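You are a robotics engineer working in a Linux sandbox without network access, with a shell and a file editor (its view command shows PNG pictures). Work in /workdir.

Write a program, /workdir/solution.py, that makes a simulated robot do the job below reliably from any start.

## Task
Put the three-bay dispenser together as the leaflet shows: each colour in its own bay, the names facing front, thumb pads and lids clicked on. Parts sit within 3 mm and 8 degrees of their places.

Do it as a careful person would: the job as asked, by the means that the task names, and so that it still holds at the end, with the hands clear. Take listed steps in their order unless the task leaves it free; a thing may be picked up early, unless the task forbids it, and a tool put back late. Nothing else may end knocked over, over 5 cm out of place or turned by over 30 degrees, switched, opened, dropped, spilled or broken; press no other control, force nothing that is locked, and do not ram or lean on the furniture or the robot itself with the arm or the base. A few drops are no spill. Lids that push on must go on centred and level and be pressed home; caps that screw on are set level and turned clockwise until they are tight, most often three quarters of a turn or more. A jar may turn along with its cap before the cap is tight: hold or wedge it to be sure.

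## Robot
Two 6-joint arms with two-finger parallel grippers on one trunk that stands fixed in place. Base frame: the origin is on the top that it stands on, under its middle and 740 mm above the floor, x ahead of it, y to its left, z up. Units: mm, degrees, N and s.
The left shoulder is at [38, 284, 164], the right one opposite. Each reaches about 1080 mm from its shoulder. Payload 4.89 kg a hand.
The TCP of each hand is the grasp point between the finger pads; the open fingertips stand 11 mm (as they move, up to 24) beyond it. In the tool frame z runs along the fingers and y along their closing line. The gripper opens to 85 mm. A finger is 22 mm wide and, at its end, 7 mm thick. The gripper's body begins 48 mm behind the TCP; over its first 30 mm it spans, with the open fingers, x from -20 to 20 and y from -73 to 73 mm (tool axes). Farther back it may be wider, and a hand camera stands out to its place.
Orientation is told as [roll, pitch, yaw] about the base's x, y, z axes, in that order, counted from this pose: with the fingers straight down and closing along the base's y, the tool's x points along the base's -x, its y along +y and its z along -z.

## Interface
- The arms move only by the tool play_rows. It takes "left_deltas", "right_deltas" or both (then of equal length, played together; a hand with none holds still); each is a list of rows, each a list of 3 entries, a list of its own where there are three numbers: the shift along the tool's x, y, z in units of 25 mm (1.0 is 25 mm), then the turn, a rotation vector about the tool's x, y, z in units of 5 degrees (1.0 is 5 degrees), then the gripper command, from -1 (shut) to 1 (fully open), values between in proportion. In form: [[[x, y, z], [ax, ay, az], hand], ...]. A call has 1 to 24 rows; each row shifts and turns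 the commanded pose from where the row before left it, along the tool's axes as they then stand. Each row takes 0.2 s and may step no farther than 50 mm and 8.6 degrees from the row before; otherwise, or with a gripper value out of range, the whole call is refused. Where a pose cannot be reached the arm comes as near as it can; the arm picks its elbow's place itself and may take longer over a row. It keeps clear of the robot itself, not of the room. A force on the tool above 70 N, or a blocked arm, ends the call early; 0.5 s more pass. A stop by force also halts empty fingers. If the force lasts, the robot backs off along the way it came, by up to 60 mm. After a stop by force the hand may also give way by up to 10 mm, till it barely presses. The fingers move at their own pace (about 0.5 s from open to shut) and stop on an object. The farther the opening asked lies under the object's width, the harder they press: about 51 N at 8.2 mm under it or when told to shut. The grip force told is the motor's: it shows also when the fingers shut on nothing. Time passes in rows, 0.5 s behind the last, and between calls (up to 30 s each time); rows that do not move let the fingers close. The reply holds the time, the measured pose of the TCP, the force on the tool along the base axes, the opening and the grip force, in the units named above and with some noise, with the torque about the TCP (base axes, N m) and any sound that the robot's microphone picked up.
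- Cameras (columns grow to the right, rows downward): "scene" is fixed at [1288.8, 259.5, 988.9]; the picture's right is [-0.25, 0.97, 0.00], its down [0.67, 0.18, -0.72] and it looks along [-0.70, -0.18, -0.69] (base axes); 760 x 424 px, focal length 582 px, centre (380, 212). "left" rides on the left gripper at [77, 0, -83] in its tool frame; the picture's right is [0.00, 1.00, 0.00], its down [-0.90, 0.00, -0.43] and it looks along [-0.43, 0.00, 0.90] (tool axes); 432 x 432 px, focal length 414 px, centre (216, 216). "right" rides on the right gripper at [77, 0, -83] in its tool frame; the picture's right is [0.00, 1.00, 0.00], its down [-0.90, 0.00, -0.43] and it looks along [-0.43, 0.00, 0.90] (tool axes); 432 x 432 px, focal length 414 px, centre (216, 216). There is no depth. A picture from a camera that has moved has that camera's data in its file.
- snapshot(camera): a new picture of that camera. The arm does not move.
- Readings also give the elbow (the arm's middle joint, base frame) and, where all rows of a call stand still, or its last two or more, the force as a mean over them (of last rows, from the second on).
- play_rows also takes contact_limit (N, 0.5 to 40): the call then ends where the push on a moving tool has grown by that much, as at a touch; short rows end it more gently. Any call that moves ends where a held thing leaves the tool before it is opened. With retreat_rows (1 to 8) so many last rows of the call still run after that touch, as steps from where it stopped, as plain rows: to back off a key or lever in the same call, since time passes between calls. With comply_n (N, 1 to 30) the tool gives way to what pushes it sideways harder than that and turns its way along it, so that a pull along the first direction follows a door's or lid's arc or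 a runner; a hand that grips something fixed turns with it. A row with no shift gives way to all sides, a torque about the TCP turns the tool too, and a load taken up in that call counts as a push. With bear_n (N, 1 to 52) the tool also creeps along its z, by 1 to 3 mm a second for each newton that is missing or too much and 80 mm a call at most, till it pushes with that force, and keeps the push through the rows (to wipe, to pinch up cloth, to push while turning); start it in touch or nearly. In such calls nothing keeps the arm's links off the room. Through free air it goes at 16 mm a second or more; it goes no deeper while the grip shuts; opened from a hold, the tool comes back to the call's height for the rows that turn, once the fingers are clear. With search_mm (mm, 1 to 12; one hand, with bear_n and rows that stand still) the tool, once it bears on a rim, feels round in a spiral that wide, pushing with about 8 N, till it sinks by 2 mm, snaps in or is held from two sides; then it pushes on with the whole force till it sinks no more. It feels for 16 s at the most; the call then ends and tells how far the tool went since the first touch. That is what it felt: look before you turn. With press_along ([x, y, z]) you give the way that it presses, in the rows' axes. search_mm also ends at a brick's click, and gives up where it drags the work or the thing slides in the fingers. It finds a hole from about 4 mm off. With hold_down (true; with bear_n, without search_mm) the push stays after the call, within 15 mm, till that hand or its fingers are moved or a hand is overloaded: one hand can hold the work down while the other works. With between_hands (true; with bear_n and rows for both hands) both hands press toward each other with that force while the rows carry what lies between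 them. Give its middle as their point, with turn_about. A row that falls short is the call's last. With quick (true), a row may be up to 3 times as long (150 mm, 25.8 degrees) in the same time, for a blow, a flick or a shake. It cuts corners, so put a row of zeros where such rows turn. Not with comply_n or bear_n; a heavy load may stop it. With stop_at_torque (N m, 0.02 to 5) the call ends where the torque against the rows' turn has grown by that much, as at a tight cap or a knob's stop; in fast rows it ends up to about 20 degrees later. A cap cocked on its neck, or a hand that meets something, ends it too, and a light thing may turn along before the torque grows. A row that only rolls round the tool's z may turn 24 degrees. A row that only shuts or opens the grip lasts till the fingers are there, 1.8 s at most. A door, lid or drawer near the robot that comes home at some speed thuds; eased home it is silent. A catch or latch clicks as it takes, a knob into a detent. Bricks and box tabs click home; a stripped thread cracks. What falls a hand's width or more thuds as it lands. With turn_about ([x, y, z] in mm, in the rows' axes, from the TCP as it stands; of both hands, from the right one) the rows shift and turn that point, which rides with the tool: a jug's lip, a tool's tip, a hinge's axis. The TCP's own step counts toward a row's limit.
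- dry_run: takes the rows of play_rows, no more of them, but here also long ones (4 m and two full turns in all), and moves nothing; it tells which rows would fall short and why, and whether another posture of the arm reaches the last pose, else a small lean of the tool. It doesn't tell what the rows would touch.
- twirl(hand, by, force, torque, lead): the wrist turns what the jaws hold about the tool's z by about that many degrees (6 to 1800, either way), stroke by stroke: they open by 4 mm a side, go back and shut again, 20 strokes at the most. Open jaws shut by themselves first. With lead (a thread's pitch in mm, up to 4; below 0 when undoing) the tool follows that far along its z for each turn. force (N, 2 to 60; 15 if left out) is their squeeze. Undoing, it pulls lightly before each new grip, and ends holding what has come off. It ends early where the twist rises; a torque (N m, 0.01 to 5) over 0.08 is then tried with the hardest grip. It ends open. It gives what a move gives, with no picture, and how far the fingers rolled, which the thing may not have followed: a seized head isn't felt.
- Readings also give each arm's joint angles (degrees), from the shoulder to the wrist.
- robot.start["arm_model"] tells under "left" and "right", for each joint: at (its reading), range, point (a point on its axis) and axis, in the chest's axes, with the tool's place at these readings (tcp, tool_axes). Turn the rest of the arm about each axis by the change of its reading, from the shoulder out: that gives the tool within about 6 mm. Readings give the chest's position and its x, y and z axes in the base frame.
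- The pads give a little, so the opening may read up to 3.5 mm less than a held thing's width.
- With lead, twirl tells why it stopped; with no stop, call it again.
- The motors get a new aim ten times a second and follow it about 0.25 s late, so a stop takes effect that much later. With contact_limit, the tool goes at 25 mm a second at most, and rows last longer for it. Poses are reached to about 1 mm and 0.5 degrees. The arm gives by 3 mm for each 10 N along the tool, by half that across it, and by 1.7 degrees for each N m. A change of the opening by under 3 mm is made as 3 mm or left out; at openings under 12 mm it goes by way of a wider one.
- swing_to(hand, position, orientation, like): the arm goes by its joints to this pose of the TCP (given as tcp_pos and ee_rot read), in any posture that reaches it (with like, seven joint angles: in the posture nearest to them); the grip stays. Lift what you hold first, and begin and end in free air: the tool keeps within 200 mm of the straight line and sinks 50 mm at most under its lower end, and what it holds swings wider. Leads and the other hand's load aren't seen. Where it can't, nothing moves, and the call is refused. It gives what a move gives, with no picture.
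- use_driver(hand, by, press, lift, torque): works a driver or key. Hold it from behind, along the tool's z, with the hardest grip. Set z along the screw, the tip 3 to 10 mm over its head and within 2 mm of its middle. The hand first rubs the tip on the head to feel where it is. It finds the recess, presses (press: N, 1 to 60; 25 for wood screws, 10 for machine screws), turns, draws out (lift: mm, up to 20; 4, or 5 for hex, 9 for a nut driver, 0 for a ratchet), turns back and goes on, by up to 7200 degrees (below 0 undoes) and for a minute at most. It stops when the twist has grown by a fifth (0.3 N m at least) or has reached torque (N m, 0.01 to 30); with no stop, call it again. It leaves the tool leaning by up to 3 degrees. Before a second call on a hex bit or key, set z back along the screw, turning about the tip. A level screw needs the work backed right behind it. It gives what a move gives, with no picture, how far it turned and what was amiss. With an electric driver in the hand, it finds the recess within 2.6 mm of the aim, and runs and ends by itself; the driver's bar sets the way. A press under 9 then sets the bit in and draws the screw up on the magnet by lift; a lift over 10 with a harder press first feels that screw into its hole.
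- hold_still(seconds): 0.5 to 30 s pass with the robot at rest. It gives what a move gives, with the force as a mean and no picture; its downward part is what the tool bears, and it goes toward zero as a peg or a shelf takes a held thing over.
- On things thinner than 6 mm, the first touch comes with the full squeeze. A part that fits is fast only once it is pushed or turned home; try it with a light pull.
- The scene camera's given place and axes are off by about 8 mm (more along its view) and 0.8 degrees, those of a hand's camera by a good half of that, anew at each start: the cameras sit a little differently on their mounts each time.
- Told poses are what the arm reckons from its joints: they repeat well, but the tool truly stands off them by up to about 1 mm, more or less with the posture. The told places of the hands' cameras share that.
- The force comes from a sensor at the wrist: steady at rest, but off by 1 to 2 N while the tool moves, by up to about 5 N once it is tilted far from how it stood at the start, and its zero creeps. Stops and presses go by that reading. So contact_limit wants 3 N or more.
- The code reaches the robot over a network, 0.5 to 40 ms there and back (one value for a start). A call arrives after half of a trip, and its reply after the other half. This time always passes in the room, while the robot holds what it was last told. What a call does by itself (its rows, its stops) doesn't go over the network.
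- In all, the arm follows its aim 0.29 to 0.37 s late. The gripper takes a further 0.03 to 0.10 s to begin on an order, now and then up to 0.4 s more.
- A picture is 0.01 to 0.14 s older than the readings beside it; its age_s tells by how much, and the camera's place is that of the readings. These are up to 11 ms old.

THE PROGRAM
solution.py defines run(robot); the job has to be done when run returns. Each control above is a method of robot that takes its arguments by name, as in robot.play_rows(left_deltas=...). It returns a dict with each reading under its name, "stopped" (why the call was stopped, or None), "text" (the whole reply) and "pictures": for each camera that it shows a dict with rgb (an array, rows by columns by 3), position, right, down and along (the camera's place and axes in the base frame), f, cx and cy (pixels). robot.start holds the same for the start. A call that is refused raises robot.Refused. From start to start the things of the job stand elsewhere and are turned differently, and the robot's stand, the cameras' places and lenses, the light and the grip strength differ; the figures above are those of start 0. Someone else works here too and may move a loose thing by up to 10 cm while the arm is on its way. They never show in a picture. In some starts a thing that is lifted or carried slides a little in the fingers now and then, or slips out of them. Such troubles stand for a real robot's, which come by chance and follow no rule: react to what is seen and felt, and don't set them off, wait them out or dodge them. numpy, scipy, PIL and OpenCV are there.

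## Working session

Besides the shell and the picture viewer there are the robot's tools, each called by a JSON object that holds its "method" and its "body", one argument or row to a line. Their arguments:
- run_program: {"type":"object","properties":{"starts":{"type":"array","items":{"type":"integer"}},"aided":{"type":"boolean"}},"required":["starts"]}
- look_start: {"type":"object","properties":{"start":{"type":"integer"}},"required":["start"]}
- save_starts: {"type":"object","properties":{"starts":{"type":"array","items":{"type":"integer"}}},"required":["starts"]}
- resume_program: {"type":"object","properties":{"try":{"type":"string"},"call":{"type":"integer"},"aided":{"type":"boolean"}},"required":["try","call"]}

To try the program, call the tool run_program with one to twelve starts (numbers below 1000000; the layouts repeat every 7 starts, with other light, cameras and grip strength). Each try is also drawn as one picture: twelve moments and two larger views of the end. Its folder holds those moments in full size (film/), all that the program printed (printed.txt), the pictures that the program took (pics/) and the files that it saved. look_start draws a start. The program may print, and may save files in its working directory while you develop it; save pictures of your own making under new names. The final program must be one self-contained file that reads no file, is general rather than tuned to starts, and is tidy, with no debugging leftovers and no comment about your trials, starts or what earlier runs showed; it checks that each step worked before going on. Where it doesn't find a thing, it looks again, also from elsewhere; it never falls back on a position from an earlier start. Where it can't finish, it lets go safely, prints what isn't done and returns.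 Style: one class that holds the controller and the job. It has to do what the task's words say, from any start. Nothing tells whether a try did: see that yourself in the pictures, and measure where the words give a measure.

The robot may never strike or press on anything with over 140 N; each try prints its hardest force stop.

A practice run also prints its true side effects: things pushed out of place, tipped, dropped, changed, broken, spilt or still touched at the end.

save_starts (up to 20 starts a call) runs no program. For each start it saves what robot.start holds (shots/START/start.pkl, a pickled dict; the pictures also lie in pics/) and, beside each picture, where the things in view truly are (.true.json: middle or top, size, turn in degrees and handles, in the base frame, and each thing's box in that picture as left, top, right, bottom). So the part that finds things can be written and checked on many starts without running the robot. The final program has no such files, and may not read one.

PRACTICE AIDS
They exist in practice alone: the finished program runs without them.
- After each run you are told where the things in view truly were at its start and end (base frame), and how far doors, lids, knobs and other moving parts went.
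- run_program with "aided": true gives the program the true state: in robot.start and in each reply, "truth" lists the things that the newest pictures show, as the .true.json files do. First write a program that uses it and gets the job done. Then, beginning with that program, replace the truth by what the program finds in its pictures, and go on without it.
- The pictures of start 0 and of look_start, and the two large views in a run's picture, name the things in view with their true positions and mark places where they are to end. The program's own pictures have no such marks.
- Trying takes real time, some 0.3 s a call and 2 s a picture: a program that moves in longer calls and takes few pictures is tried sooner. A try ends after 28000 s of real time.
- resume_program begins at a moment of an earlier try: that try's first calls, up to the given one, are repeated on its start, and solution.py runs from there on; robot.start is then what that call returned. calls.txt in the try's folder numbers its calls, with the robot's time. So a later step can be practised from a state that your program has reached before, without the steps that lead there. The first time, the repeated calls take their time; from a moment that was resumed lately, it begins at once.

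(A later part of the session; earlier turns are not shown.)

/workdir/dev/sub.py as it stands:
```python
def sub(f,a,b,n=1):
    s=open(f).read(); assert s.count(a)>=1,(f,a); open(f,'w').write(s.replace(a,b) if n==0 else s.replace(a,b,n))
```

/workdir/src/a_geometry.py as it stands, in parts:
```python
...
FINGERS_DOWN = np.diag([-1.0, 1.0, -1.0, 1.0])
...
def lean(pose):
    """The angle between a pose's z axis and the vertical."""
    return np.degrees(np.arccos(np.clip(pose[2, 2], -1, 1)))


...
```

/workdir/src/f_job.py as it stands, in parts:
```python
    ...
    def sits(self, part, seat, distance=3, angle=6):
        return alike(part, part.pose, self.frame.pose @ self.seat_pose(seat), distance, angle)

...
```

```bash
cd /workdir && cat src/d_seeing.py src/e_finding.py
```

```text
    # ---- Measuring things in pictures ----

    def snap(self, camera="right"):
        reply = self.robot.snapshot(camera=camera)
        self.note(reply)
        picture = reply["pictures"][camera]
        gains = white_balance([picture]) if camera == "scene" or self.gains is None else self.gains
        return make_view(picture, make_hand(self.width, self.tool), gains)

    def camera(self, view):
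        return view.told @ self.mount_error

    def project(self, view, points):
        local = carry(inverse(self.camera(view)), points)
        return local[..., :2] / np.maximum(local[..., 2:], 1) * view.f + view.centre

    def rays(self, view, pixels):
        return unit(np.c_[(pixels - view.centre) / view.f, np.ones(len(pixels))]) @ self.camera(view)[:3, :3].T

    def in_sight(self, view, item):
        """What can hide a thing in a picture."""
        return [view.hand, *self.around(item), *([self.held] if self.held and self.held is not item else [])]

    def outline(self, view, item, others=()):
        """The points of a thing's edges at which its colour should end in this picture."""
        eye = self.camera(view)[:3, 3]
        local_eye = carry(inverse(item.pose), eye)
        rows, owners = [], []
        for body in item.solids:
            if body.colour and not (body.sunk and lean(item.pose) < 30 and item is not self.held):
                facing = body.normals @ local_eye > body.offsets
                rim = facing[body.pairs[:, 0]] != facing[body.pairs[:, 1]]
                points = body.points[rim]
                rows.append([points, points + body.tangents[rim], np.broadcast_to(body.middle, points.shape)])
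                owners += [body] * len(points)
        places = carry(item.pose, np.concatenate(rows, axis=1))
        pixels, ahead, middles = self.project(view, places)
        normals = unit(ahead - pixels) @ [[0, 1], [-1, 0]]
        normals *= np.sign((normals * (pixels - middles)).sum(1, keepdims=True))
        probes = self.rays(view, np.vstack([pixels - 1.5 * normals, pixels + 2 * normals]))
        met, depth = first_hits(eye, probes, [item, *others])
        ends = [inner is own and not (outer and outer.colour == own.colour)
                for own, inner, outer in zip(owners, *met.reshape(2, -1))]
        behind = depth[len(owners):] - np.linalg.norm(places[0] - eye, axis=1)
        keep = np.array(ends, bool) & (behind > -8) & (pixels > 3).all(1) & (pixels < view.size - 4).all(1)
        colours = np.array([body.colour for body in owners])
        return Record(points=places[0][keep], pixels=pixels[keep], normals=normals[keep], colours=colours[keep],
                      view=view)

    @staticmethod
    def contrast(outline, offsets, span):
        """How clearly each outline point's colour ends at each of the pixel offsets (0 to 1)."""
        pixels = outline.pixels[:, None].astype(np.float32) + offsets
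        across = (span * outline.normals[:, None]).astype(np.float32)
        drop = np.zeros(pixels.shape[:2], np.float32)
        for colour in set(outline.colours):
            own, image = outline.colours == colour, outline.view.maps[colour]
            drop[own] = sample(image, pixels[own] - across[own]) - sample(image, pixels[own] + across[own])
        return ramp(drop, 0.05, 0.3)

    def find_edges(self, outline, reach):
        """For each outline point, the offset of the picture's edge along its normal, and whether there is one."""
        if not len(outline.points):
            return np.zeros(0), np.zeros(0, bool)
        steps = np.arange(-reach - 1.5, reach + 1.6, 0.5)
        offsets = outline.normals[:, None] * steps[:, None]
        sideways = (outline.normals @ [[0, 1], [-1, 0]])[:, None]
        profile = sum(sample(outline.view.lab, outline.pixels[:, None] + offsets + k * sideways) for k in (-1, 0, 1))
        slope = np.linalg.norm(profile[:, 2:] - profile[:, :-2], axis=2) / 3
        before, here, after = slope[:, :-2], slope[:, 1:-1], slope[:, 2:]
        steps = steps[2:-2]
        merit = ((here >= before) & (here > after) & (here > 1.5)) * np.sqrt(here) * np.exp(-(steps / reach) ** 2)
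        merit *= self.contrast(outline, offsets[:, 2:-2], 2.5) * (self.contrast(outline, offsets[:, 2:-2], 1) > 0)
        best = np.arange(len(merit)), merit.argmax(1)
        fraction = (before - after)[best] / np.minimum((before - 2 * here + after)[best], -1e-6) / 4
        return steps[best[1]] + np.clip(fraction, -0.5, 0.5), merit[best] > 0.3

    def borne_out(self, item, view):
        """For each point of a thing's outline, whether the picture has a fitting edge there."""
        offsets, found = self.find_edges(self.outline(view, item, self.in_sight(view, item)), 2.5)
        return found & (np.abs(offsets) < 1.8)

    def support(self, item, view):
        """The share of a thing's outline that a picture bears out; a thing mostly hidden gets little."""
        borne = self.borne_out(item, view)
        return borne.sum() / max(len(borne), 28)

    def fit(self, item, views, spread, axes=None, reaches=(9, 5, 3, 2, 2), mount=1e-6):
        """Move a thing until its outline lies on the pictures' edges.

        spread is how far it may be off, along and about the given axes (the base's by default).
        With mount = 1 the camera's place on the hand is corrected too.
        """
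        pivot = np.eye(4) if axes is None else axes.copy()
        stiffness = np.r_[np.maximum(spread, 0.01), mount * np.array([5, 5, 5, 0.5, 0.5, 0.5]), 0.3] ** -2.0
        total = np.zeros(13)
        for reach in reaches:
            pivot[:3, 3] = centre(item)
            slopes, errors = [], []
            for view in views:
                camera, outline = self.camera(view), self.outline(view, item, self.in_sight(view, item))
                offsets, found = self.find_edges(outline, reach)
                local = carry(inverse(camera), outline.points)
                inward = (outline.normals * local[:, :2]).sum(1) / local[:, 2]
                by_camera = np.c_[outline.normals, -inward] * view.f / local[:, 2:]
                by_pivot = by_camera @ camera[:3, :3].T @ pivot[:3, :3]
                levers = carry(inverse(pivot), outline.points)
                slopes.append(np.c_[by_pivot, np.radians(np.cross(levers, by_pivot)), -by_camera,
                                    -np.radians(np.cross(local, by_camera)), np.ones(len(local))][found])
                errors.append(offsets[found] - total[12])
            slopes, errors, step = np.vstack(slopes), np.concatenate(errors), np.zeros(13)
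            for scale in (reach, reach / 2, reach / 4, reach / 4):
                weighted = slopes.T / (1 + ((errors - slopes @ step) / scale) ** 2)
                step = np.linalg.solve(weighted @ slopes + np.diag(stiffness), weighted @ errors - stiffness * total)
            total += step
            item.pose = pivot @ shift(*step[:3]) @ turn(*step[3:6]) @ inverse(pivot) @ item.pose
            self.mount_error = self.mount_error @ shift(*step[6:9]) @ turn(*step[9:12])

    def guesses(self, view, item, poses, count, near=None):
        """The likeliest poses of a thing in a picture, from the poses in which it can rest over the origin."""
        plain = thing(item.kind, [body for body in item.solids if not body.printed])
        eye, height = self.camera(view)[:3, 3], carry(poses[0], item.middle)[2]
        size = max(60, np.ptp(item.corners, axis=0).max() * 0.4)
        moves = np.array(list(product(np.linspace(-0.55, 0.55, 23) * size, repeat=2)))

        def best_move(cell, pose):
            pixels = self.project(view, np.r_[cell, height] + [[0, 0, 0], [1, 0, 0], [0, 1, 0]])
            per_mm = pixels[1:] - pixels[0]
            outline = self.outline(view, posed(plain, shift(*cell) @ pose))
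            if len(outline.points) < 20:
                return 0, pose
            span = max(2.5, size / 24 * np.linalg.norm(per_mm, axis=1).max())
            contrast = self.contrast(outline, (moves @ per_mm).astype(np.float32), span)
            groups = [contrast[outline.colours == colour] for colour in set(outline.colours)]
            scores = np.exp(np.average([np.log((g.sum(0) + 1) / (len(g) + 8)) for g in groups], axis=0,
                                       weights=[np.sqrt(len(g)) for g in groups]))
            return scores.max(), shift(*cell + moves[scores.argmax()]) @ pose

        if near is None:
            colour = next(body.colour for body in plain.solids if body.colour)
            rows, columns = np.nonzero(cv2.erode(view.maps[colour], np.ones((3, 3)))[::2, ::2] > 0.42)
            rays = self.rays(view, 2.0 * np.c_[columns, rows])
            rays = rays[rays[:, 2] < -0.4]
            places = (eye + rays * (height - eye[2]) / rays[:, 2:])[:, :2]
            places = places[np.linalg.norm(places - self.arm.points[0, :2], axis=1) < 1100]
            cells, sizes = np.unique(size * np.round(places / size), axis=0, return_counts=True)
            cells = sorted(cells[sizes > 3], key=lambda cell: -max(best_move(cell, p)[0] for p in poses[::4]))
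        else:
            rays = unit(near - eye)
            cells = (eye + rays * (height - eye[2]) / rays[2])[:2] + size * np.vstack([oblong(1, 1), (0, 0)])
        chosen = []
        for score, pose in sorted((best_move(cell, pose) for cell in cells[:9] for pose in poses),
                                  key=lambda entry: -entry[0]):
            if score > 0.3 and len(chosen) < count and not any(alike(item, pose, other) for other in chosen):
                chosen.append(pose)
        return chosen

    def hollowness(self, part, view):
        """Positive if a part's opening shows dark where it should be, negative if that end looks shut."""
        if not PARTS[part.kind].hollow:
            return 0
        level, outward, opening, rim = PARTS[part.kind].hollow
        rings = np.array([np.c_[opening * scale, np.full(len(opening), level)] for scale in (0.5, 0.75, 1, rim)])
        rings, eye = carry(part.pose, rings), self.camera(view)[:3, 3]
        toward = eye - rings[2]
        hidden = first_hits(eye, -unit(toward), self.in_sight(view, part))[1] < np.linalg.norm(toward, axis=1)
        if hidden.any() or outward * unit(toward[0]) @ part.pose[:3, 2] < 0.3:
            return 0
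        light = sample(view.lab, self.project(view, rings))[..., 0] + 5
        return np.clip(0.75 - np.percentile(light[:3], 15) / np.percentile(light[2:], 85), -0.2, 0.2) * 5

    def judge(self, part, views):
        """Note how much speaks for a part's pose: edges that are there, less those that are not, and its opening.

        The part may shift a little for each picture, since the camera's place is not known exactly.
        """
        part.likeness, part.supports = 0, []
        for view in views:
            copy = posed(part, part.pose)
            self.fit(copy, [view], (0.3, 0.3, 0.3, 0, 0, 0), reaches=(4, 2))
            borne = self.borne_out(copy, view)
            part.likeness += (2 * borne - 1).sum() + 25 * self.hollowness(copy, view)
            part.supports.append(borne.sum() / max(len(borne), 28))
        return part

    # ---- Finding things ----

    def look_pose(self, target, heading, elevation, distance):
        """The tool pose at which the camera looks at a point."""
        sight = shift(*target) @ turn(z=heading) @ turn(y=elevation - 90) @ FINGERS_DOWN @ turn(z=90)
        return sight @ shift(z=-distance) @ inverse(self.mount)

    def look_closely(self, item, views, distance):
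        """Look at a thing from where much of it shows, and from another side than in the earlier views."""
        hand, options = make_hand(self.opening), []
        earlier = [unit(view.told[:3, 3] - centre(item)) for view in views]
        for heading, elevation in product(yaw(item.pose) + np.arange(0, 360, 30), (38, 52, 66, 80)):
            tool = self.look_pose(centre(item), heading, elevation, distance)
            angles = joint_angles(self.arm, tool)
            if np.isinf(strain(self.arm, angles)) or gap(carry(tool, hand.points), self.around(), 30) < 30:
                continue
            view = Record(told=tool @ self.mount, f=414, centre=np.full(2, 216), size=np.full(2, 432))
            shown = len(self.outline(view, item, [posed(hand, tool), *self.around(item)]).points)
            novelty = min([0.7] + [np.linalg.norm(unit(view.told[:3, 3] - centre(item)) - way) for way in earlier])
            effort = 1 + apart(self.tool, tool)[1] / 900 + strain(self.arm, angles) / 5 + (elevation < 45)
            options.append((shown * novelty / effort, tool))
        for _, tool in sorted(options, key=lambda option: -option[0])[:20]:
            way = self.route(tool)
            if way:
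                self.travel(tool, way)
                return self.snap()
        raise RuntimeError(f"there is no place from which to look at the {item.kind}")

    def survey(self, least):
        """Look over the table from at least so many places, and from more until all that is needed is found."""
        self.opening, views, framed = 85, [], False
        believed, self.loose = self.loose, []
        overview = None if self.leaflet else self.snap("scene")
        for spot in SWEEP:
            radius = np.linalg.norm(spot - self.arm.points[0, :2])
            tool = self.look_pose((*spot, 0), bearing(self.arm, np.array(spot)),
                                  np.interp(radius, (290, 560, 850), (85, 72, 65)), 570)
            way = self.route(tool, floor=120)
            if not way:
                continue
            self.travel(tool, way)
            views.append(self.snap())
            if len(views) < least and spot != SWEEP[-1]:
                continue
            if self.gains is None:
                self.gains = white_balance([view.picture for view in views])
                views = [make_view(view.picture, view.hand, self.gains) for view in views]
            if not framed and self.find_frame(views):
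                framed = True
                if overview:
                    self.find_leaflet(overview, views)
            if framed and self.find_parts(views, believed):
                return
        if not framed:
            raise RuntimeError("the frame was not found")

    def sightings(self, item, views, poses, count):
        """Fitted copies of a thing at its likeliest places in the pictures, the best supported first."""
        key, found = (item.kind, item.colour, poses[0].tobytes()), []
        for view in views:
            if key not in view.found:
                view.found[key] = [posed(item, pose) for pose in self.guesses(view, item, poses, count)]
                for copy in view.found[key]:
                    self.fit(copy, [view], (8, 8, 0, 0, 0, 8), reaches=(7, 4, 2, 2))
            for copy in view.found[key]:
                pixels = self.project(view, carry(copy.pose, copy.corners))
                inside = ((pixels > 0) & (pixels < view.size)).all(1).mean()
                shown = len(self.borne_out(copy, view)) / (len(self.outline(view, copy).points) + 1)
                found.append((self.support(copy, view) * np.sqrt(inside * min(1, shown / 0.7)), copy))
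        return sorted(found, key=lambda entry: -entry[0])

    def locate(self, item, view, poses, near):
        """Move a thing to its best pose near a point. Returns whether the picture bears that pose out."""
        fits = [(0, item.pose)]
        for item.pose in self.guesses(view, item, poses, 6, near):
            self.fit(item, [view], (20, 20, 0, 0, 0, 6), reaches=(9, 5, 3, 2, 2))
            fits.append(((2 * self.borne_out(item, view) - 1).sum(), item.pose))
        score, item.pose = max(fits, key=lambda entry: entry[0])
        return score > 0

    def find_leaflet(self, overview, views):
        """Find the leaflet behind the frame, so as to keep clear of it.

        Only the scene camera shows it whole. Where that camera sees the frame tells how far it is off.
        """
        known, leaflet = self.frame.pose, make_leaflet()
        self.locate(self.frame, overview, [resting(self.frame, known, 0)], centre(self.frame))
        facing = [pose for pose in rests(leaflet, 0) if pose[:3, 1] @ known[:3, 1] > 0.7]
        found = self.locate(leaflet, overview, facing, carry(known, (0, 260, 130)))
        offset, self.frame.pose = (known - self.frame.pose)[:3, 3], known
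        if found:
            self.leaflet = posed(leaflet, shift(*offset) @ leaflet.pose)
            self.fit(self.leaflet, views, (5, 5, 0, 0, 0, 1), reaches=(12, 7, 4, 2))

    def build_frame(self, pose, without=None):
        """Model the frame and the parts seated in it as one thing."""
        self.frame = thing("frame", frame_solids(self.colours) + [
            placed(body, seat.pose) for seat in self.seats if seat.part and seat is not without
            for body in seat.part.solids], pose)

    def find_frame(self, views):
        """Find the frame, measure it from close by, and with it the camera's place on the hand."""
        if self.frame:
            before = self.frame.pose
            self.fit(self.frame, views, (3, 3, 0, 0, 0, 1))
            still = max(self.support(self.frame, view) for view in views) > 0.6
            still, self.frame.pose = still and alike(self.frame, before, self.frame.pose, 2.5, 1), before
            if still:
                return True
        self.build_frame(None)
        model, self.frame = self.frame, None
        for _, self.frame in self.sightings(model, views, rests(model, 0), 3)[:3]:
            close, mount_error, first = [], self.mount_error, self.colours[0] is None
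            for distance in (320, 320, 300, 220) if first else (380, 340):
                close.append(self.look_closely(self.frame, close, distance))
                self.fit(self.frame, close, (10, 10, 0, 0, 0, 5), reaches=(14, 9, 6, 4, 3, 2, 2),
                         mount=1 if first and len(close) > 1 else 1e-6)
                if self.support(self.frame, close[-1]) < 0.35:
                    break
            else:
                if not first or self.read_bays(close):
                    self.mount_error = mount_error
                    self.fit(self.frame, close, (10, 10, 0, 0, 0, 5), reaches=(14, 9, 6, 4, 3, 2, 2, 2),
                             mount=1 if first else 1e-6)
                    return True
            self.mount_error = mount_error
        self.frame = None
        return False

    def read_bays(self, views):
        """Tell each bay's colour from its label on the frame's wall."""
        facing = max(views, key=lambda view: view.told[:3, 2] @ self.frame.pose[:3, 1])
        labels = [[(bay + x, 38.4, z) for x in range(-24, 25, 3) for z in (94, 97, 100)] for bay in BAYS]
        pixels = self.project(facing, carry(self.frame.pose, labels))
        shown = {colour: sample(facing.maps[colour], pixels).mean(1) for colour in COLOURS}
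        order = max(permutations(COLOURS), key=lambda order: sum(shown[c][bay] for bay, c in enumerate(order)))
        if min(shown[colour][bay] for bay, colour in enumerate(order)) < 0.3:
            return False
        self.colours = order
        self.build_frame(self.frame.pose)
        return True

    def wanted(self, seat):
        return seat.kind, self.colours[seat.bay] if seat.kind in ("pad", "chamber") else None

    def find_parts(self, views, believed):
        """Look for a loose part for each empty seat. Returns whether all are found and none is in doubt.

        First come the places where parts were and the seats they were brought to, then the table, then the frame's top.
        """
        empty, self.loose = [seat for seat in self.seats if not seat.part], []
        needs = [self.wanted(seat) for seat in empty]
        for need in sorted(set(needs), key=lambda need: (need[0] != "chamber", str(need))):
            model, count = make_part(*need), needs.count(need)
            brought = [posed(model, self.frame.pose @ self.seat_pose(seat))
                       for seat in empty if seat.tries and self.wanted(seat) == need]
            for part in brought:
                self.fit(part, views, (4, 4, 4, 5, 5, 5))
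            found = [(max(self.support(part, view) for view in views), part)
                     for part in believed + brought if (part.kind, part.colour) == need]
            for level, fallen in product((3, 85), (False, True)):
                if len(self.best_of(found, count, 0.8)) < count:
                    found += [(support * (0.85 if fallen else 1), part) for support, part in
                              self.sightings(model, views, rests(model, level, fallen), 6 + count)]
            self.loose += self.best_of(found, count, 0.1)
        if not any(seat.tries for seat in self.seats):
            self.sleeves = [make_sleeve(part) for part in self.loose if part.kind == "pump" and lean(part.pose) < 1]
            groups = [[part for part in self.loose if part.kind in kinds] for kinds in TRAYS]
            self.trays = [make_tray(parts) for parts in groups if parts]
        return sum(part.trust >= 0.45 for part in self.loose) == len(needs)

    def credit(self, part):
        """How credible a sighting is by its place: parts rest on something, and a pump stands only in a holder."""
        place = centre(part)
        over_frame = (np.abs(carry(inverse(self.frame.pose), place)[:2]) < (125, 65)).all()
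        in_mid_air = lowest(part, part.pose) > 40 and not over_frame
        if in_mid_air or np.linalg.norm((place - self.stands)[:, :2], axis=1).min() < 90:
            return 0
        troubles = sum(np.linalg.norm(place - other) < 12 for other in self.troubled_places)
        if part.kind == "pump" and lean(part.pose) < 30 and self.sleeves:
            in_seat = any(self.sits(part, seat, 12, 30) for seat in self.seats if not seat.part)
            troubles += 3 * (not in_seat and gap([place], self.sleeves, 12) >= 12)
        return 0.7 ** troubles

    def best_of(self, found, count, least):
        """The most trusted sightings that are of different things."""
        chosen = []
        for support, part in found:
            part.trust = support * self.credit(part) if support >= 0.45 else 0
        for part in sorted((part for _, part in found), key=lambda part: -part.trust):
            if part.trust >= least and all(np.linalg.norm(centre(part) - centre(other)) > 28 for other in chosen):
                chosen.append(part)
        return chosen[:count]

    def examine(self, part):
        """Measure a loose part from several sides. Returns whether it is plain which way round it is."""
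        views, poses, level = [], [part.pose], max(3, lowest(part, part.pose))
        self.troubled_places.append(centre(part))
        while len(views) < 4:
            views.append(self.look_closely(part, views, 200 + 0.7 * np.ptp(part.corners[:, 2])))
            poses += self.guesses(views[-1], part, rests(part, level), 3, centre(part))
            ranked = self.rank(part, poses, views)
            if min(ranked[0].supports) < 0.8:
                poses += self.guesses(views[-1], part, rests(part, level, fallen=True), 5, centre(part))
                ranked = self.rank(part, poses, views)
            best, poses = ranked[0], []
            for copy in ranked:
                if len(poses) < 3 and not any(alike(part, *pair) for pair in product(poses, look_alikes(copy))):
                    poses.append(copy.pose)
            part.pose = levelled(best)
            rivals = [copy for copy in ranked if not alike(part, copy.pose, best.pose, 10, 7)]
            lead = best.likeness - rivals[0].likeness if rivals else np.inf
            if max(best.supports) < 0.4:
                break
            if len(views) > 1 and sorted(best.supports)[-2] > 0.55 and (lead > 20 or len(views) == 4):
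                self.troubled_places.pop()
                return all(alike(part, copy.pose, best.pose, 60, 95) for copy in ranked
                           if copy.likeness > best.likeness - 12)
        raise RuntimeError(f"the {part.kind} could not be made out where it was expected")

    def rank(self, part, poses, views):
        """Fit a part from each of these poses; returns judged copies of it, the likeliest first."""
        plain, ranked = thing(part.kind, [body for body in part.solids if not body.printed]), []
        known, self.loose = self.loose, [other for other in self.loose if other is not part]
        for pose in poses:
            if ranked and any(np.linalg.norm(carry(pose, part.middle) - centre(other)) < 25 for other in self.loose):
                continue
            upright = min(lean(pose), 180 - lean(pose)) < 1
            copies = [posed(plain, pose)]
            self.fit(copies[0], views, (8, 8, 2 * len(views), 0, 0, 8), reaches=(12, 7, 4, 2, 2))
            if not upright or min(self.judge(copies[0], views).supports) < 0.7:
                copies.append(posed(plain, copies[0].pose))
                self.fit(copies[1], views, (6, 6, 6, 8, 8, 8), reaches=(14, 9, 6, 4, 3, 2, 2))
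            for handicap, copy in zip((0, 12 * upright * len(views)), copies):
                for alias in look_alikes(copy):
                    ranked.append(self.judge(posed(part, alias), views))
                    ranked[-1].likeness -= handicap
        self.loose = known
        return sorted(ranked, key=lambda copy: -copy.likeness)

    def follow(self, item, view, spread, axes=None, most=(6, 6)):
        """Refine a thing's pose from one picture. Returns False, and leaves the pose, if it is seen to be gone."""
        before = item.pose
        self.fit(item, [view], spread, axes, reaches=(12, 8, 5, 3, 2, 2))
        borne = self.borne_out(item, view)
        if borne.sum() >= 0.45 * len(borne) - 4 and alike(item, before, item.pose, *most):
            return True
        item.pose = before
        return False
```

```bash
cd /workdir && cat src/f_job.py; cat dev/drop.py; cat dev/debug.py; cat dev/t10.py; cat dev/f.sh dev/sb.sh
```

```text
    # ---- Choosing a grasp ----

    def effort(self, part, pose, grasp, coming=False):
        """What it costs to hold a part at a pose, or to come to it, and the wrist's angle; the cost may be infinite."""
        tool = pose @ (grasp.coming if coming else grasp.holding)
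        tilt = lean(tool @ FINGERS_DOWN)
        if tilt > 62:
            return np.inf, 0
        key = (grasp.width, grasp.opening, *np.round(tool[:3].ravel(), 2))
        if key not in self.efforts:
            points = carry(tool, np.vstack([hand_points(grasp.width), hand_points(grasp.opening)]))
            room = gap(points + 4 * UP, self.around(part), 15)
            clear = room > 2 and points[:, 2].min() > lowest(part, pose) + 1.5
            angles = joint_angles(self.arm, tool) if clear else None
            failures = sum(int(apart(tool, failed)[1] < 18) + int(abs(tool[:3, 1] @ failed[:3, 1]) > 0.8)
                           for failed in self.failed_tools if apart(tool, failed)[0] < 30)
            cost = strain(self.arm, angles) + (tilt / 25) ** 2 + (15 - room) / 3 + 5 * failures
            self.efforts[key] = cost, 0 if angles is None else angles[5]
        return self.efforts[key]

    def plan(self, part, goals, ways=grasps, onward=False):
        """The easiest grasp and goal for moving a part in one go, or None.

        With onward, only goals count at which the part can then be taken from its top.
        """
        self.efforts, reachable, options = {}, {}, []
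        for grasp in ways(part):
            taking, wrist = self.effort(part, part.pose, grasp, coming=True)
            for goal in goals if np.isfinite(taking) else ():
                leaving, wrist_then = self.effort(part, goal, grasp)
                if np.isfinite(leaving):
                    camera_behind = (goal @ grasp.holding)[:3, 0] @ self.frame.pose[:3, 1]
                    cost = taking + leaving + abs(wrist_then - wrist) / 240 - 1.2 * camera_behind
                    options.append((cost + (grasp.width + abs(grasp.skew)) / 4, grasp, goal))

        def reached(tool):
            key = tuple(np.round(tool[:3].ravel(), 2))
            if key not in reachable:
                reachable[key] = bool(self.route(tool))
            return reachable[key]

        from_top = [grasp for grasp in grasps(part) if abs(grasp.tilt) <= 50]
        for _, grasp, goal in sorted(options, key=lambda option: option[0]):
            if len(reachable) > 80:
                break
            if ((not onward or any(self.effort(part, goal, other)[0] < 8 and reached(goal @ other.holding)
                                   for other in from_top))
                    and reached(part.pose @ grasp.coming) and reached(goal @ grasp.holding)):
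                return grasp, goal
        return None

    def free_spots(self, part):
        """A few places on the trays, well apart, with the most room around them."""
        enough, chosen = np.ptp(part.corners, axis=0).max() / 2 + 25, []

        def merit(spot):
            room = gap([(*spot, 15)], self.around(part), min(enough, margin([(*spot, 0)], self.trays) + 25))
            return room - np.linalg.norm(spot - centre(part)[:2]) / 40

        for spot in sorted((spot for tray in self.trays for spot in tray.spots), key=merit, reverse=True):
            if all(np.linalg.norm(spot - other) > 40 for other in chosen):
                chosen.append(spot)
        return chosen[:5]

    def turn_over(self, part):
        """Set a part that cannot go straight to its seat down on a free spot: upright, lying better, or as it is."""
        spec, others, spots = PARTS[part.kind], self.around(part), self.free_spots(part)
        rolls = {heading for _, heading in spec.above[0] + spec.below[0]}
        standing = [turn()] if part.kind != "pump" else []
        lying = [turn(y=tip) @ turn(z=roll) for tip, roll in product(spec.halts, rolls)]
        for ways, attitudes in product((grasps, awkward_grasps), (standing, lying, [part.pose])):
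            poses = [resting(part, turn(z=a) @ attitude, 4) for a, attitude in product(ROUND, attitudes)]
            goals = [shift(*spot) @ pose for spot, pose in product(spots, poses)]
            goals = [goal for goal in goals if margin(carry(goal, part.corners), self.trays) > 0]
            if attitudes is standing or attitudes is lying:
                goals += [shift(*centre(part)[:2]) @ pose for pose in poses]
            else:
                goals = [goal for goal in goals if np.linalg.norm(carry(goal, part.middle) - centre(part)) > 30]
            goals = [goal for goal in goals if gap(carry(goal, part.points), others, 12) >= 12]
            plan = goals and self.plan(part, goals, ways, onward=attitudes is lying)
            if plan:
                self.pick(part, plan[0])
                self.put_down(plan[1])
                return
        self.troubled_places.append(centre(part))
        raise RuntimeError(f"there is no way to take the {part.kind}")

    # ---- Handling parts ----

    def pick(self, part, grasp):
        """Take a part, looking once more on the way down and before the fingers shut."""
        self.opening, tool = grasp.opening, part.pose @ grasp.coming
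        self.failed_tools.append(tool)
        clearance = max(35, carry(part.pose, part.corners)[:, 2].max() + 15 - lowest(make_hand(grasp.width), tool))
        self.travel(shift(z=clearance) @ tool)
        for height in (clearance, 0):
            if not self.follow(part, self.snap(), (2, 2, 0.3, 0, 0, 2)):
                self.failed_tools.pop()
                raise RuntimeError(f"the {part.kind} is no longer where it was")
            tool = part.pose @ grasp.coming
            self.settle(shift(z=height) @ tool)
            if height:
                self.move([tool], step=5, contact_limit=6)
        self.set_fingers(0)
        if abs(self.width - grasp.width) > 3.5:
            self.set_fingers(grasp.opening)
            raise RuntimeError(f"the fingers did not take the {part.kind} squarely")
        self.failed_tools.pop()
        part.hold, part.width, part.origin = inverse(self.tool) @ tool @ inverse(grasp.holding), self.width, part.pose
        part.hold[1, 3] = 0
        self.held = part
        self.move([shift(z=10) @ self.tool], step=5)

    def measure_held(self, view):
        """Find how the held part sits in the fingers."""
        part = self.held
        if not self.follow(part, view, (1.5, 0.2, 3, 0.3, 2, 0.3), self.tool, (9, 10)):
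            poses = [self.tool @ shift(x, 0, z) @ turn(y=a) @ part.hold
                     for x, z, a in product((-4, 4), (-4, 3, 10, 17), (-10, 0, 10))]
            expected, fits = part.pose, []
            for part.pose in poses:
                self.follow(part, view, (3, 0.2, 4, 0.3, 6, 0.3), self.tool, (9, 10))
                fits.append((self.support(part, view), part.pose))
            support, pose = max(fits, key=lambda entry: entry[0])
            part.pose = pose if support > 0.42 else expected
        part.hold = inverse(self.tool) @ part.pose

    def push_down(self, goal, most):
        """Lower the tool to a pose and push there with up to a force, giving way sideways.

        Ends at a click, or when the tool is well past the pose. Returns how far above the pose it came to rest.
        """
        rest, self.aim = self.force, self.tool
        self.play(paced([self.tool, shift(z=-2) @ goal], 3), contact_limit=4)
        for _ in range(50):
            push = self.force - rest
            if self.clicked or push[2] > most - 1.5 or self.tool[2, 3] < goal[2, 3] - 5:
                break
            step = np.clip((most - push[2]) / 6, 1, 2.5)
            if not self.play([shift(*np.clip(0.1 * push[:2], -0.8, 0.8), -step) @ self.aim]):
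                break
        height = self.tool[2, 3] - goal[2, 3]
        self.play([shift(z=0.3) @ self.tool])
        return height

    def release(self):
        part, self.held = self.held, None
        self.set_fingers(part.width + 14)
        self.move([shift(z=50) @ self.tool], step=20)

    def put_down(self, pose):
        """Set the held part down gently at a pose on a tray or on the table."""
        self.travel(shift(z=PARTS[self.held.kind].lead + 12) @ pose @ inverse(self.held.hold))
        self.measure_held(self.snap())
        self.settle(shift(z=PARTS[self.held.kind].lead + 12) @ pose @ inverse(self.held.hold))
        self.clicked = False
        self.push_down(shift(z=-3) @ pose @ inverse(self.held.hold), 4)
        self.release()

    def insert(self, goal):
        """Lower the held part into its seat, given in the frame; where it sticks, try a little to each side."""
        part, spec = self.held, PARTS[self.held.kind]
        self.clicked = False
        for aside in ((0, 0), (0, -1.5), (1.5, 0), (-1.5, 0), (0, 1.5), (2.5, -2), (-2.5, -2), (2.5, 2), (-2.5, 2)):
            self.travel(self.frame.pose @ shift(0, *spec.hover) @ goal @ inverse(part.hold))
            view = self.snap()
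            self.measure_held(view)
            if not self.follow(self.frame, view, (1.5, 1.5, 0, 0, 0, 0.4)):
                raise RuntimeError("the frame is no longer where it was")
            tool = self.frame.pose @ shift(*aside) @ goal @ inverse(part.hold)
            if part.kind == "chamber":
                self.move([self.frame.pose @ shift(y=-2.5, z=spec.lead + 4) @ goal @ inverse(part.hold)],
                          step=4, contact_limit=5)
            self.settle(shift(z=spec.lead + 4) @ tool)
            if -4 < self.push_down(tool, spec.push) < spec.slack or self.clicked:
                return
            self.move([shift(z=spec.lead + 6) @ self.tool], step=8)
        raise RuntimeError(f"the {part.kind} would not go into its seat")

    def press_home(self, part):
        """Press on a part's top with the shut fingertips until it clicks."""
        top = carry(part.pose, (0, 0, part.corners[:, 2].max() + finger_reach(0)))
        tool = shift(*top) @ turn(z=yaw(self.tool @ FINGERS_DOWN)) @ FINGERS_DOWN
        self.opening = 0
        self.travel(shift(z=20) @ tool)
        self.settle(shift(z=6) @ tool)
        self.push_down(tool, 60)
        self.move([shift(z=45) @ self.tool], step=20)
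        self.set_fingers(50)

    # ---- The job ----

    def seat_pose(self, seat):
        """A seat's pose in the frame; that of a lid follows its chamber."""
        below = next(other for other in self.seats if (other.kind, other.bay) == ("chamber", seat.bay))
        if seat.kind == "lid" and below.part:
            return at_height(below.pose, PARTS["lid"].seat[1])
        return shift(BAYS[seat.bay], *PARTS[seat.kind].seat)

    def sits(self, part, seat, distance=3, angle=6):
        return alike(part, part.pose, self.frame.pose @ self.seat_pose(seat), distance, angle)

    def fill(self, seat):
        """Bring the right part into a seat, click it on if it is one that clicks, and check it."""
        spec, place = PARTS[seat.kind], self.frame.pose @ self.seat_pose(seat)
        others = [other for other in self.seats if other is not seat and self.wanted(other) == self.wanted(seat)]
        parts = [part for part in self.loose if (part.kind, part.colour) == self.wanted(seat)
                 and not any(self.sits(part, other, 20, 40) for other in others if not other.part)]
        if not parts:
            raise RuntimeError(f"no {seat.kind} was found for the {self.colours[seat.bay]} bay")
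        part = min(parts, key=lambda part: np.linalg.norm(centre(part) - place[:3, 3]))
        goals = [place @ turn(z=spin) for spin in spec.spins]
        for attempt in range(5):
            plain, plan = self.examine(part), None
            if self.sits(part, seat):
                self.clicked = getattr(part, "clicked", False)
                break
            if plain or attempt > 2:
                plan = self.plan(part, goals)
                if not plan:
                    self.go_home()
                    plan = self.plan(part, goals)
            if plan:
                goal = inverse(self.frame.pose) @ plan[1]
                self.pick(part, plan[0])
                self.insert(goal)
                self.release()
                part.pose = self.frame.pose @ goal
                break
            self.turn_over(part)
        else:
            raise RuntimeError(f"the {part.kind} could not be turned the right way up")
        self.check(part, seat)
        if spec.clicks and not self.clicked:
            self.press_home(part)
            self.check(part, seat)
            if not self.clicked:
                raise RuntimeError(f"the {part.kind} did not click")
        within = inverse(self.frame.pose) @ part.pose
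        seat.part = part
        seat.pose = shift(*within[:2, 3], spec.seat[1]) @ turn(z=yaw(within))
        self.loose = [other for other in self.loose if other is not part]
        self.build_frame(self.frame.pose)

    def check(self, part, seat):
        """See that a part sits in its seat."""
        part.clicked, view = self.clicked, self.snap()
        if not (self.follow(self.frame, view, (1, 1, 0, 0, 0, 0.3))
                and self.follow(part, view, (2, 2, 1, 0.5, 0.5, 2)) and self.sits(part, seat)):
            raise RuntimeError(f"the {part.kind} does not seem to sit in its seat")

    def inspect(self):
        """Look at the whole dispenser from two sides; a part that shows but is out of place counts as not done."""
        self.opening, views, pose = 85, [], self.frame.pose
        for _ in range(2):
            views.append(self.look_closely(self.frame, views, 400))
        self.fit(self.frame, views, (3, 3, 0, 0, 0, 1))
        pose, missing = self.frame.pose, []
        for seat in self.seats:
            self.build_frame(pose, without=seat)
            part = posed(seat.part, pose @ seat.pose)
            self.fit(part, views, (2, 2, 1, 0.5, 0.5, 2))
            borne = np.concatenate([self.borne_out(part, view) for view in views])
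            if len(borne) > 40 and seat.kind != "pump" and (borne.mean() < 0.4 or not self.sits(part, seat)):
                missing.append(seat)
                self.loose.append(part)
        for seat in missing:
            seat.part = None
        self.build_frame(pose)
        if missing:
            raise RuntimeError("not all parts are in place")

    def assemble(self):
        """Fill the empty seats step by step; within a step, those that gave trouble come last."""
        for kind in PARTS:
            for seat in sorted((s for s in self.seats if s.kind == kind and not s.part), key=lambda s: s.tries):
                seat.tries += 1
                self.fill(seat)
        self.inspect()

    def let_go(self):
        """Put a held part back where it came from and lift the hand."""
        if self.held:
            self.move([shift(z=PARTS[self.held.kind].lead + 8) @ self.tool], step=10)
            self.put_down(self.held.origin)
        if self.tool[2, 3] < 300 and self.passable([shift(z=60) @ self.tool]):
            self.move([shift(z=60) @ self.tool])

    def run(self):
        self.park_left_arm()
        done, idle = 0, 0
        for _ in range(MOST_SETBACKS):
            try:
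                self.let_go()
                self.survey(3 + idle // 2)
                self.assemble()
                print("The dispenser is put together.")
                break
            except (RuntimeError, self.robot.Refused) as trouble:
                print(f"Looking again: {trouble}.")
            filled = sum(bool(seat.part) for seat in self.seats)
            done, idle = filled, idle + 1 if filled == done else 0
        else:
            print("Not done:", ", ".join(f"the {seat.kind} of bay {seat.bay + 1}" for seat in self.seats
                                         if not seat.part) or "the last check")
        try:
            self.let_go()
            self.go_home()
        except (RuntimeError, self.robot.Refused) as trouble:
            print(f"The hand could not be drawn clear: {trouble}.")


def run(robot):
    Assembler(robot).run()


MODES = [{"pump": 2, "pad": 3}]
MOST_SETBACKS = 20
SEED = 2
Plain = Debug


class Debug(Plain):
    def __init__(self, robot):
        super().__init__(robot)
        self.rng = np.random.default_rng(int(np.asarray(robot.start["pictures"]["scene"]["rgb"], np.int64).sum()) + SEED)
        self.count, self.kinds, self.fails = {}, MODES[self.rng.integers(len(MODES))], 0
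        self.drops = {k: set(self.rng.choice(3 + n - 1, n, replace=False)) for k, n in self.kinds.items() if n}

    def fill(self, seat):
        if list(PARTS).index(seat.kind) > max(list(PARTS).index(k) for k in self.kinds):
            raise SystemExit("ALL RECOVERED")
        if self.fails > 5:
            raise SystemExit("GAVE UP")
        self.fails += 1
        super().fill(seat)
        self.fails = 0

    def run(self):
        try:
            super().run()
        except SystemExit as e:
            print(e)

    def insert(self, goal):
        part = self.held
        n = self.count[part.kind] = self.count.get(part.kind, -1) + 1
        if n not in self.drops.get(part.kind, ()):
            return super().insert(goal)
        way = self.route(self.frame.pose @ shift(0, *PARTS[part.kind].hover) @ goal @ inverse(part.hold))
        if not way:
            return super().insert(goal)
        poses = [self.tool, *paced([self.tool, way[0]], 25), *paced(way, 25)]
        k = int(self.rng.integers(2, max(3, len(poses) - 2)))
        rows = rows_through(poses[:k + 4], 0)
        for row in rows[k:]:
            row[2] = (part.width + 14) / 42.5 - 1
        self.opening, self.held, self.fails = part.width + 14, None, 0
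        if len(rows) > 24:
            self.robot.play_rows(right_deltas=rows[:-24])
        self.note(self.robot.play_rows(right_deltas=rows[-24:]))
        self.robot.hold_still(seconds=2)
        self.log("DROP", part.kind, k, len(poses), (poses[k] @ part.hold)[:3, 3], "in frame", (inverse(self.frame.pose) @ poses[k] @ part.hold)[:3, 3])
        raise RuntimeError(f"DROP {part.kind} z{(poses[k] @ part.hold)[2, 3]:.0f}")


# ======== development only ========
import pickle, time, traceback, sys, os
np.set_printoptions(suppress=True, linewidth=220, precision=1)
NAMES = {"pump": "dispenser pump", "lid": "chamber lid", "frame": "dispenser frame"}
WORDS = {"yellow": "shampoo", "pink": "rinse", "teal": "gel"}


class Spy:
    def __init__(self, robot, owner):
        self._r, self._o, self.start, self.Refused, self.calls = robot, owner, robot.start, robot.Refused, 0

    def __getattr__(self, name):
        def call(**kw):
            r = getattr(self._r, name)(**kw)
            self.calls += 1
            o = self._o
            o.t = r.get("t", o.t)
            if name == "snapshot" and "truth" in r:
                o.truth = r["truth"]
            if r.get("stopped") or r.get("heard"):
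                o.log("   !", name, (r.get("stopped") or "")[:110], r.get("heard"), r.get("right_ft_force"))
            if name == "play_rows" and " short" in r["text"]:
                o.log("   SHORT", [l for l in r["text"].split("\n") if " short" in l])
            if name == "dry_run" and "fall short" in r["text"]:
                o.dry = getattr(o, "dry", 0) + 1
            return r
        return call


class Debug(Assembler):
    def __init__(self, robot):
        self.t, self.truth, self.shots, self.file = 0, [], [], open("log.txt", "w", buffering=1)
        self.t0 = time.process_time()
        super().__init__(Spy(robot, self))
        self.raw = robot

    def log(self, *a):
        print(f"{self.t:6.1f} #{self.robot.calls}", *a, file=self.file)

    def off(self, item):
        name = NAMES.get(item.kind) or (f"{item.colour} thumb pad" if item.kind == "pad" else f"{WORDS.get(item.colour)} chamber")
        mid = carry(item.pose, (0, 0, 56)) if item.kind == "frame" else centre(item)
        c = [t for t in self.truth if t["name"] == name]
        if not c:
            return f"at {mid} lean {lean(item.pose):.1f} yaw {yaw(item.pose):.1f}"
        t = min(c, key=lambda t: np.linalg.norm(mid - t["centre"]))
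        return f"at {mid} err {mid - t['centre']} lean {lean(item.pose):.1f}/{t['tilt']} yaw {yaw(item.pose):.1f}/{t['yaw']}"

    def snap(self, camera="right"):
        view = super().snap(camera)
        view.n = len(self.shots)
        self.shots.append(dict(picture=view.picture, tool=self.tool, width=self.width, truth=self.truth, marks=[],
                               caller=sys._getframe(1).f_code.co_name, t=self.t))
        return view

    def mark(self, item, view):
        o = self.outline(view, item, self.in_sight(view, item))
        b = self.borne_out(item, view)
        if hasattr(view, "n"):
            self.shots[view.n]["marks"].append((item.kind, item.colour, item.pose, o.pixels, b))
            self.shots[view.n].update(mount_error=self.mount_error, gains=self.gains, around=[(i.kind, i.colour, i.pose) for i in self.around()])
        return f"{b.sum()}/{len(b)}"

    def follow(self, item, view, spread, axes=None, most=(6, 6)):
        before = item.pose
        ok = super().follow(item, view, spread, axes, most)
        d = change(before, item.pose)
        if getattr(self, "quiet", None) is not None:
            self.quiet += 1
            if self.quiet > 1:
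                return ok
        self.log(f"  follow[{view.n}]", item.kind, ok, self.mark(item, view), "moved", centre(item) - carry(before, item.middle), d[1], self.off(item))
        return ok

    def look_closely(self, item, views, distance):
        view = super().look_closely(item, views, distance)
        self.last_views = [*views, view]
        self.log(f"  look[{view.n}]", item.kind, "heading %.0f elev %.0f" % (np.degrees(np.arctan2(view.told[1, 2], view.told[0, 2])), lean(view.told) - 90))
        return view

    def rank(self, part, poses, views):
        ranked = super().rank(part, poses, views)
        rival = max([c.likeness for c in ranked if not alike(part, c.pose, ranked[0].pose)], default=-99)
        self.log("  rank", len(poses), "best %.0f rival %.0f" % (ranked[0].likeness, rival), "sup", np.array(ranked[0].supports), self.off(ranked[0]))
        return ranked

    def examine(self, part):
        try:
            plain = super().examine(part)
            if not plain:
                self.log(" NOT PLAIN")
            return plain
        finally:
            self.log(" examined", part.kind, part.colour, [self.mark(part, v) for v in self.last_views], self.off(part))

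    def find_frame(self, views):
        ok = super().find_frame(views)
        self.log("frame", ok, ok and ([self.mark(self.frame, v) for v in self.last_views], self.off(self.frame), self.colours, change(np.eye(4), self.mount_error)))
        return ok

    def find_parts(self, views, believed):
        ok = super().find_parts(views, believed)
        self.log("parts", ok, len(views), "leaflet", self.leaflet and self.leaflet.pose[:2, 3])
        for p in self.loose:
            self.log("   ", p.kind, p.colour, "%.2f" % p.trust, [self.mark(p, v) for v in views], self.off(p))
        return ok

    def plan(self, part, goals, ways=grasps, onward=False):
        p = super().plan(part, goals, ways, onward)
        dry, self.dry = getattr(self, "dry", 0), 0
        self.log(" plan", ways.__name__, len(goals), "dry", dry, p and ("w", p[0].width, "tilt", p[0].tilt, "skew", p[0].skew, "yaw %.0f -> %.0f" % (yaw(part.pose @ p[0].coming @ FINGERS_DOWN), yaw(p[1] @ p[0].holding @ FINGERS_DOWN)), "lean %.0f" % lean(p[1]), str(p[1][:3, 3])))
        return p

    def turn_over(self, part):
        state = {k: v for k, v in vars(self).items() if k in ("frame", "leaflet", "loose", "sleeves", "trays", "seats", "tool", "failed_tools", "colours", "opening", "width")}
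        pickle.dump((state, part), open(f"state{self.robot.calls}.pkl", "wb"))
        super().turn_over(part)

    def measure_held(self, view):
        self.quiet = 0
        super().measure_held(view)
        if self.quiet > 1:
            self.log("  held, searched:", self.mark(self.held, view), self.off(self.held))
        self.quiet = None

    def pick(self, part, grasp):
        super().pick(part, grasp)
        self.log(" picked", part.kind, "w", self.width, "hold", part.hold[:3, 3])

    def glide(self, *legs, **o):
        ok = super().glide(*legs, **o)
        if not ok:
            self.log("   GLIDE short", change(self.tool, legs[-1][-1]))
        return ok

    def push_down(self, goal, most):
        self.trace, f0 = [], self.force
        h = super().push_down(goal, most)
        self.log(f"  push {most} -> {h:.1f} click {self.clicked}", " ".join(f"{t[2, 3] - goal[2, 3]:.1f}:{(f - f0)[2]:.0f}({(f - f0)[0]:.0f},{(f - f0)[1]:.0f})" for t, f in self.trace), "xy", (self.tool - goal)[:2, 3])
        self.trace = None
        return h

    def play(self, poses, **options):
        ok = super().play(poses, **options)
        if getattr(self, "trace", None) is not None:
            self.trace.append((self.tool, self.force))
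        return ok

    def fill(self, seat):
        self.log("=====", seat.kind, seat.bay, "cpu %.0f" % (time.process_time() - self.t0))
        super().fill(seat)

    def let_go(self):
        self.save()
        super().let_go()

    def survey(self, least):
        try:
            super().survey(least)
        except Exception as e:
            self.log("SETBACK in survey", repr(e))
            raise

    def assemble(self):
        try:
            super().assemble()
        except Exception as e:
            self.log("SETBACK", repr(e), [f.name for f in traceback.extract_tb(e.__traceback__) if f.name not in ("assemble", "fill")])
            print(f"[{self.t:.0f}]", end=" ")
            raise

    def save(self):
        pickle.dump(self.shots, open("data.pkl", "wb"))


MOST_SETBACKS = 9


def run(robot):
    d = Debug(robot)
    try:
        d.run()
    except Exception:
        print(traceback.format_exc()[-900:])
    finally:
        d.save()
        print("t", d.t, "calls", d.robot.calls, "pics", len(d.shots), "cpu %.0f" % (time.process_time() - d.t0))
# replay a survey after a drop: t10.py run t0 [nviews]
exec(open('/workdir/dev/t9.py').read().split("if __name__=='__main__':\n  for f")[0])
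for arg in sys.argv[1:]:
    run,t0=arg.split(':'); t0=float(t0)
    d=pickle.load(open(f'/workdir/runs/{run}/data.pkl','rb')); S,part=load(sorted(glob.glob(f'runs/{run}/state*.pkl'),key=lambda f:int(f.split('state')[1][:-4]))[-1])
    shots=[]
    for sh in d:
        if sh['t']>t0:
            if sh['caller']!='survey': break
            shots.append(sh)
    S.mount_error,S.gains=[(s['mount_error'],s['gains']) for s in d if 'gains' in s][-1]
    for s in S.seats:
        if s.part: s.part=make_part(s.part.kind,s.part.colour)
    S.build_frame(S.frame.pose)
    believed=[posed(make_part(p.kind,p.colour),p.pose) for p in S.loose if p is not part]
    views=[make_view(s['picture'],make_hand(s['width'],s['tool']),S.gains) for s in shots]
    truth=[t['centre'] for s in shots for t in s['truth'] if 'pump' in t['name'] or 'lid' in t['name'] or 'pad' in t['name']]
    t=time.time(); ok=S.find_parts(views,believed)
    print(run,len(views),ok,'%.0fs'%(time.time()-t),[(centre(p).round().tolist(),round(lean(p.pose)),round(float(p.trust),2),'err %.0f'%min(np.linalg.norm(centre(p)-c) for c in truth)) for p in S.loose if p.kind==part.kind])
#!/bin/bash
# f.sh run t0 t1 [extra grep -v pattern]
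grep -v "^ *[0-9.]* #[0-9]*     [a-z]* " /workdir/runs/$1/log.txt | awk -v a=$2 -v b=$3 '$1>=a && $1<=b' | sed 's/stopped in row \([0-9]*\) (right hand): the force on the tool changed by as much as was asked.* None/touch row \1/' | cut -c1-175 | grep -v "parts True\|frame True (\|${4:-rank}"
#!/bin/bash
# sb.sh run [lines before] [lines after]
grep -v "^ *[0-9.]* #[0-9]*     [a-z]* " /workdir/runs/$1/log.txt | sed 's/stopped in row \([0-9]*\) (right hand): the force on the tool changed by as much as was asked.* None/touch row \1/' | grep -B${2:-6} -A${3:-0} SETBACK | cut -c1-230
```

```bash
cd /workdir && cat dev/t9.py; ls runs | tail -30; python3 dev/t10.py 018_start1:267 018_start6:193
```

```text
# replay turn_over states: t9.py run/stateN.pkl ...
exec(open('/workdir/dev/t8.py').read().split("if __name__")[0].replace("kind=sys.argv[1]; rng=np.random.default_rng(int(sys.argv[3]) if len(sys.argv)>3 else 0)",""))
def load(f):
    st,part=pickle.load(open(f,'rb')); S=Assembler(Fake(int(f.split('start')[1].split('/')[0])%7)); vars(S).update(st); S.passable=lambda p:True
    return S,part
if __name__=='__main__':
  for f in sys.argv[1:]:
    S,part=load(f); seat=[s for s in S.seats if not s.part and S.wanted(s)==(part.kind,part.colour)][0]
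    l=carry(inverse(S.frame.pose),centre(part)); ax=(inverse(S.frame.pose)@part.pose)[:3,2]
    S.efforts={}; n=[sum(np.isfinite(S.effort(part,part.pose,g,True)[0]) for g in w(part)) for w in (grasps,awkward_grasps)]
    t=time.time(); print(f[5:],centre(part).round(),'frame',l.round(),'axis',ax,'takes',n,solve(S,part,seat),'%.0fs'%(time.time()-t),flush=True)
016_start14
016_start15
016_start16
016_start17
016_start18
016_start19
016_start20
016_start21
016_start22
016_start23
016_start24
016_start25
017_start0
017_start1
017_start2
017_start3
017_start4
017_start5
017_start6
017_start7
018_start0
018_start1
018_start10
018_start11
018_start2
018_start3
018_start4
018_start5
018_start6
018_start8
018_start1 3 True 21s [([271.0, -52.0, 118.0], 0, 0.66, 'err 48')]
018_start6 3 True 17s [([285.0, -61.0, 118.0], 0, 0.51, 'err 47')]
```

```bash
cd /workdir && python3 - <<'EOF'
exec(open('dev/sub.py').read())
sub('src/e_finding.py','''            in_seat = any(self.sits(part, seat, 12, 30) for seat in self.seats if not seat.part)
''','''            in_seat = any(self.sits(part, seat, 12, 30) for seat in self.seats if seat.kind == "pump" and not seat.part)
''')
EOF
grep -n "exec(\|open(" dev/t8.py | head; ./build.sh; python3 dev/t10.py 018_start1:267 018_start6:193; grep -n "DROP" runs/018_start1/log.txt runs/018_start6/log.txt | cut -c1-200
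```

```text
2:exec(open('/workdir/dev/base.py').read())
7:    T=json.load(open(glob.glob(f'/workdir/shots/{n}/pics/*scene.true.json')[0]))['things']
1386 solution.py
018_start1 3 False 20s [([263.0, -63.0, 118.0], 0, 0.25, 'err 51')]
018_start6 3 False 16s [([324.0, -30.0, 118.0], 0, 0.22, 'err 54')]
runs/018_start1/log.txt:45: 159.2 #125 DROP pump 3 18 [ 105.1 -161.3   54. ] in frame [-271.3   16.3   54. ]
runs/018_start1/log.txt:46: 159.2 #125 SETBACK RuntimeError('DROP pump z54') ['insert']
runs/018_start1/log.txt:88: 266.1 #225 DROP pump 17 20 [296.9 -20.5 104.9] in frame [-33.6  16.6 104.9]
runs/018_start1/log.txt:89: 266.1 #225 SETBACK RuntimeError('DROP pump z105') ['insert']
runs/018_start6/log.txt:62: 192.5 #152 DROP pump 6 23 [ 101.1 -128.3   55.1] in frame [-253.1   89.8   55.1]
runs/018_start6/log.txt:63: 192.5 #152 SETBACK RuntimeError('DROP pump z55') ['insert']
```

```bash
cd /workdir && python3 - <<'EOF'
exec(open('dev/sub.py').read())
sub('src/d_seeing.py','''        rows, owners = [], []
        for body in item.solids:
            if body.colour and not (body.sunk and lean(item.pose) < 30 and item is not self.held):
''','''        seen_aslant = lean(item.pose) > 30 or (item is self.held and lean(self.tool @ FINGERS_DOWN) > 25)
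        rows, owners = [], []
        for body in item.solids:
            if body.colour and (seen_aslant or not body.sunk):
''')
sub('dev/drop.py','''MODES = [{"pump": 2, "pad": 3}]''','''MODES = [{"chamber": 2, "lid": 2}]''')
sub('dev/drop.py','SEED = 2','SEED = 3')
EOF
./build.sh dev/debug.py dev/drop.py
```

```text
1626 solution.py
```

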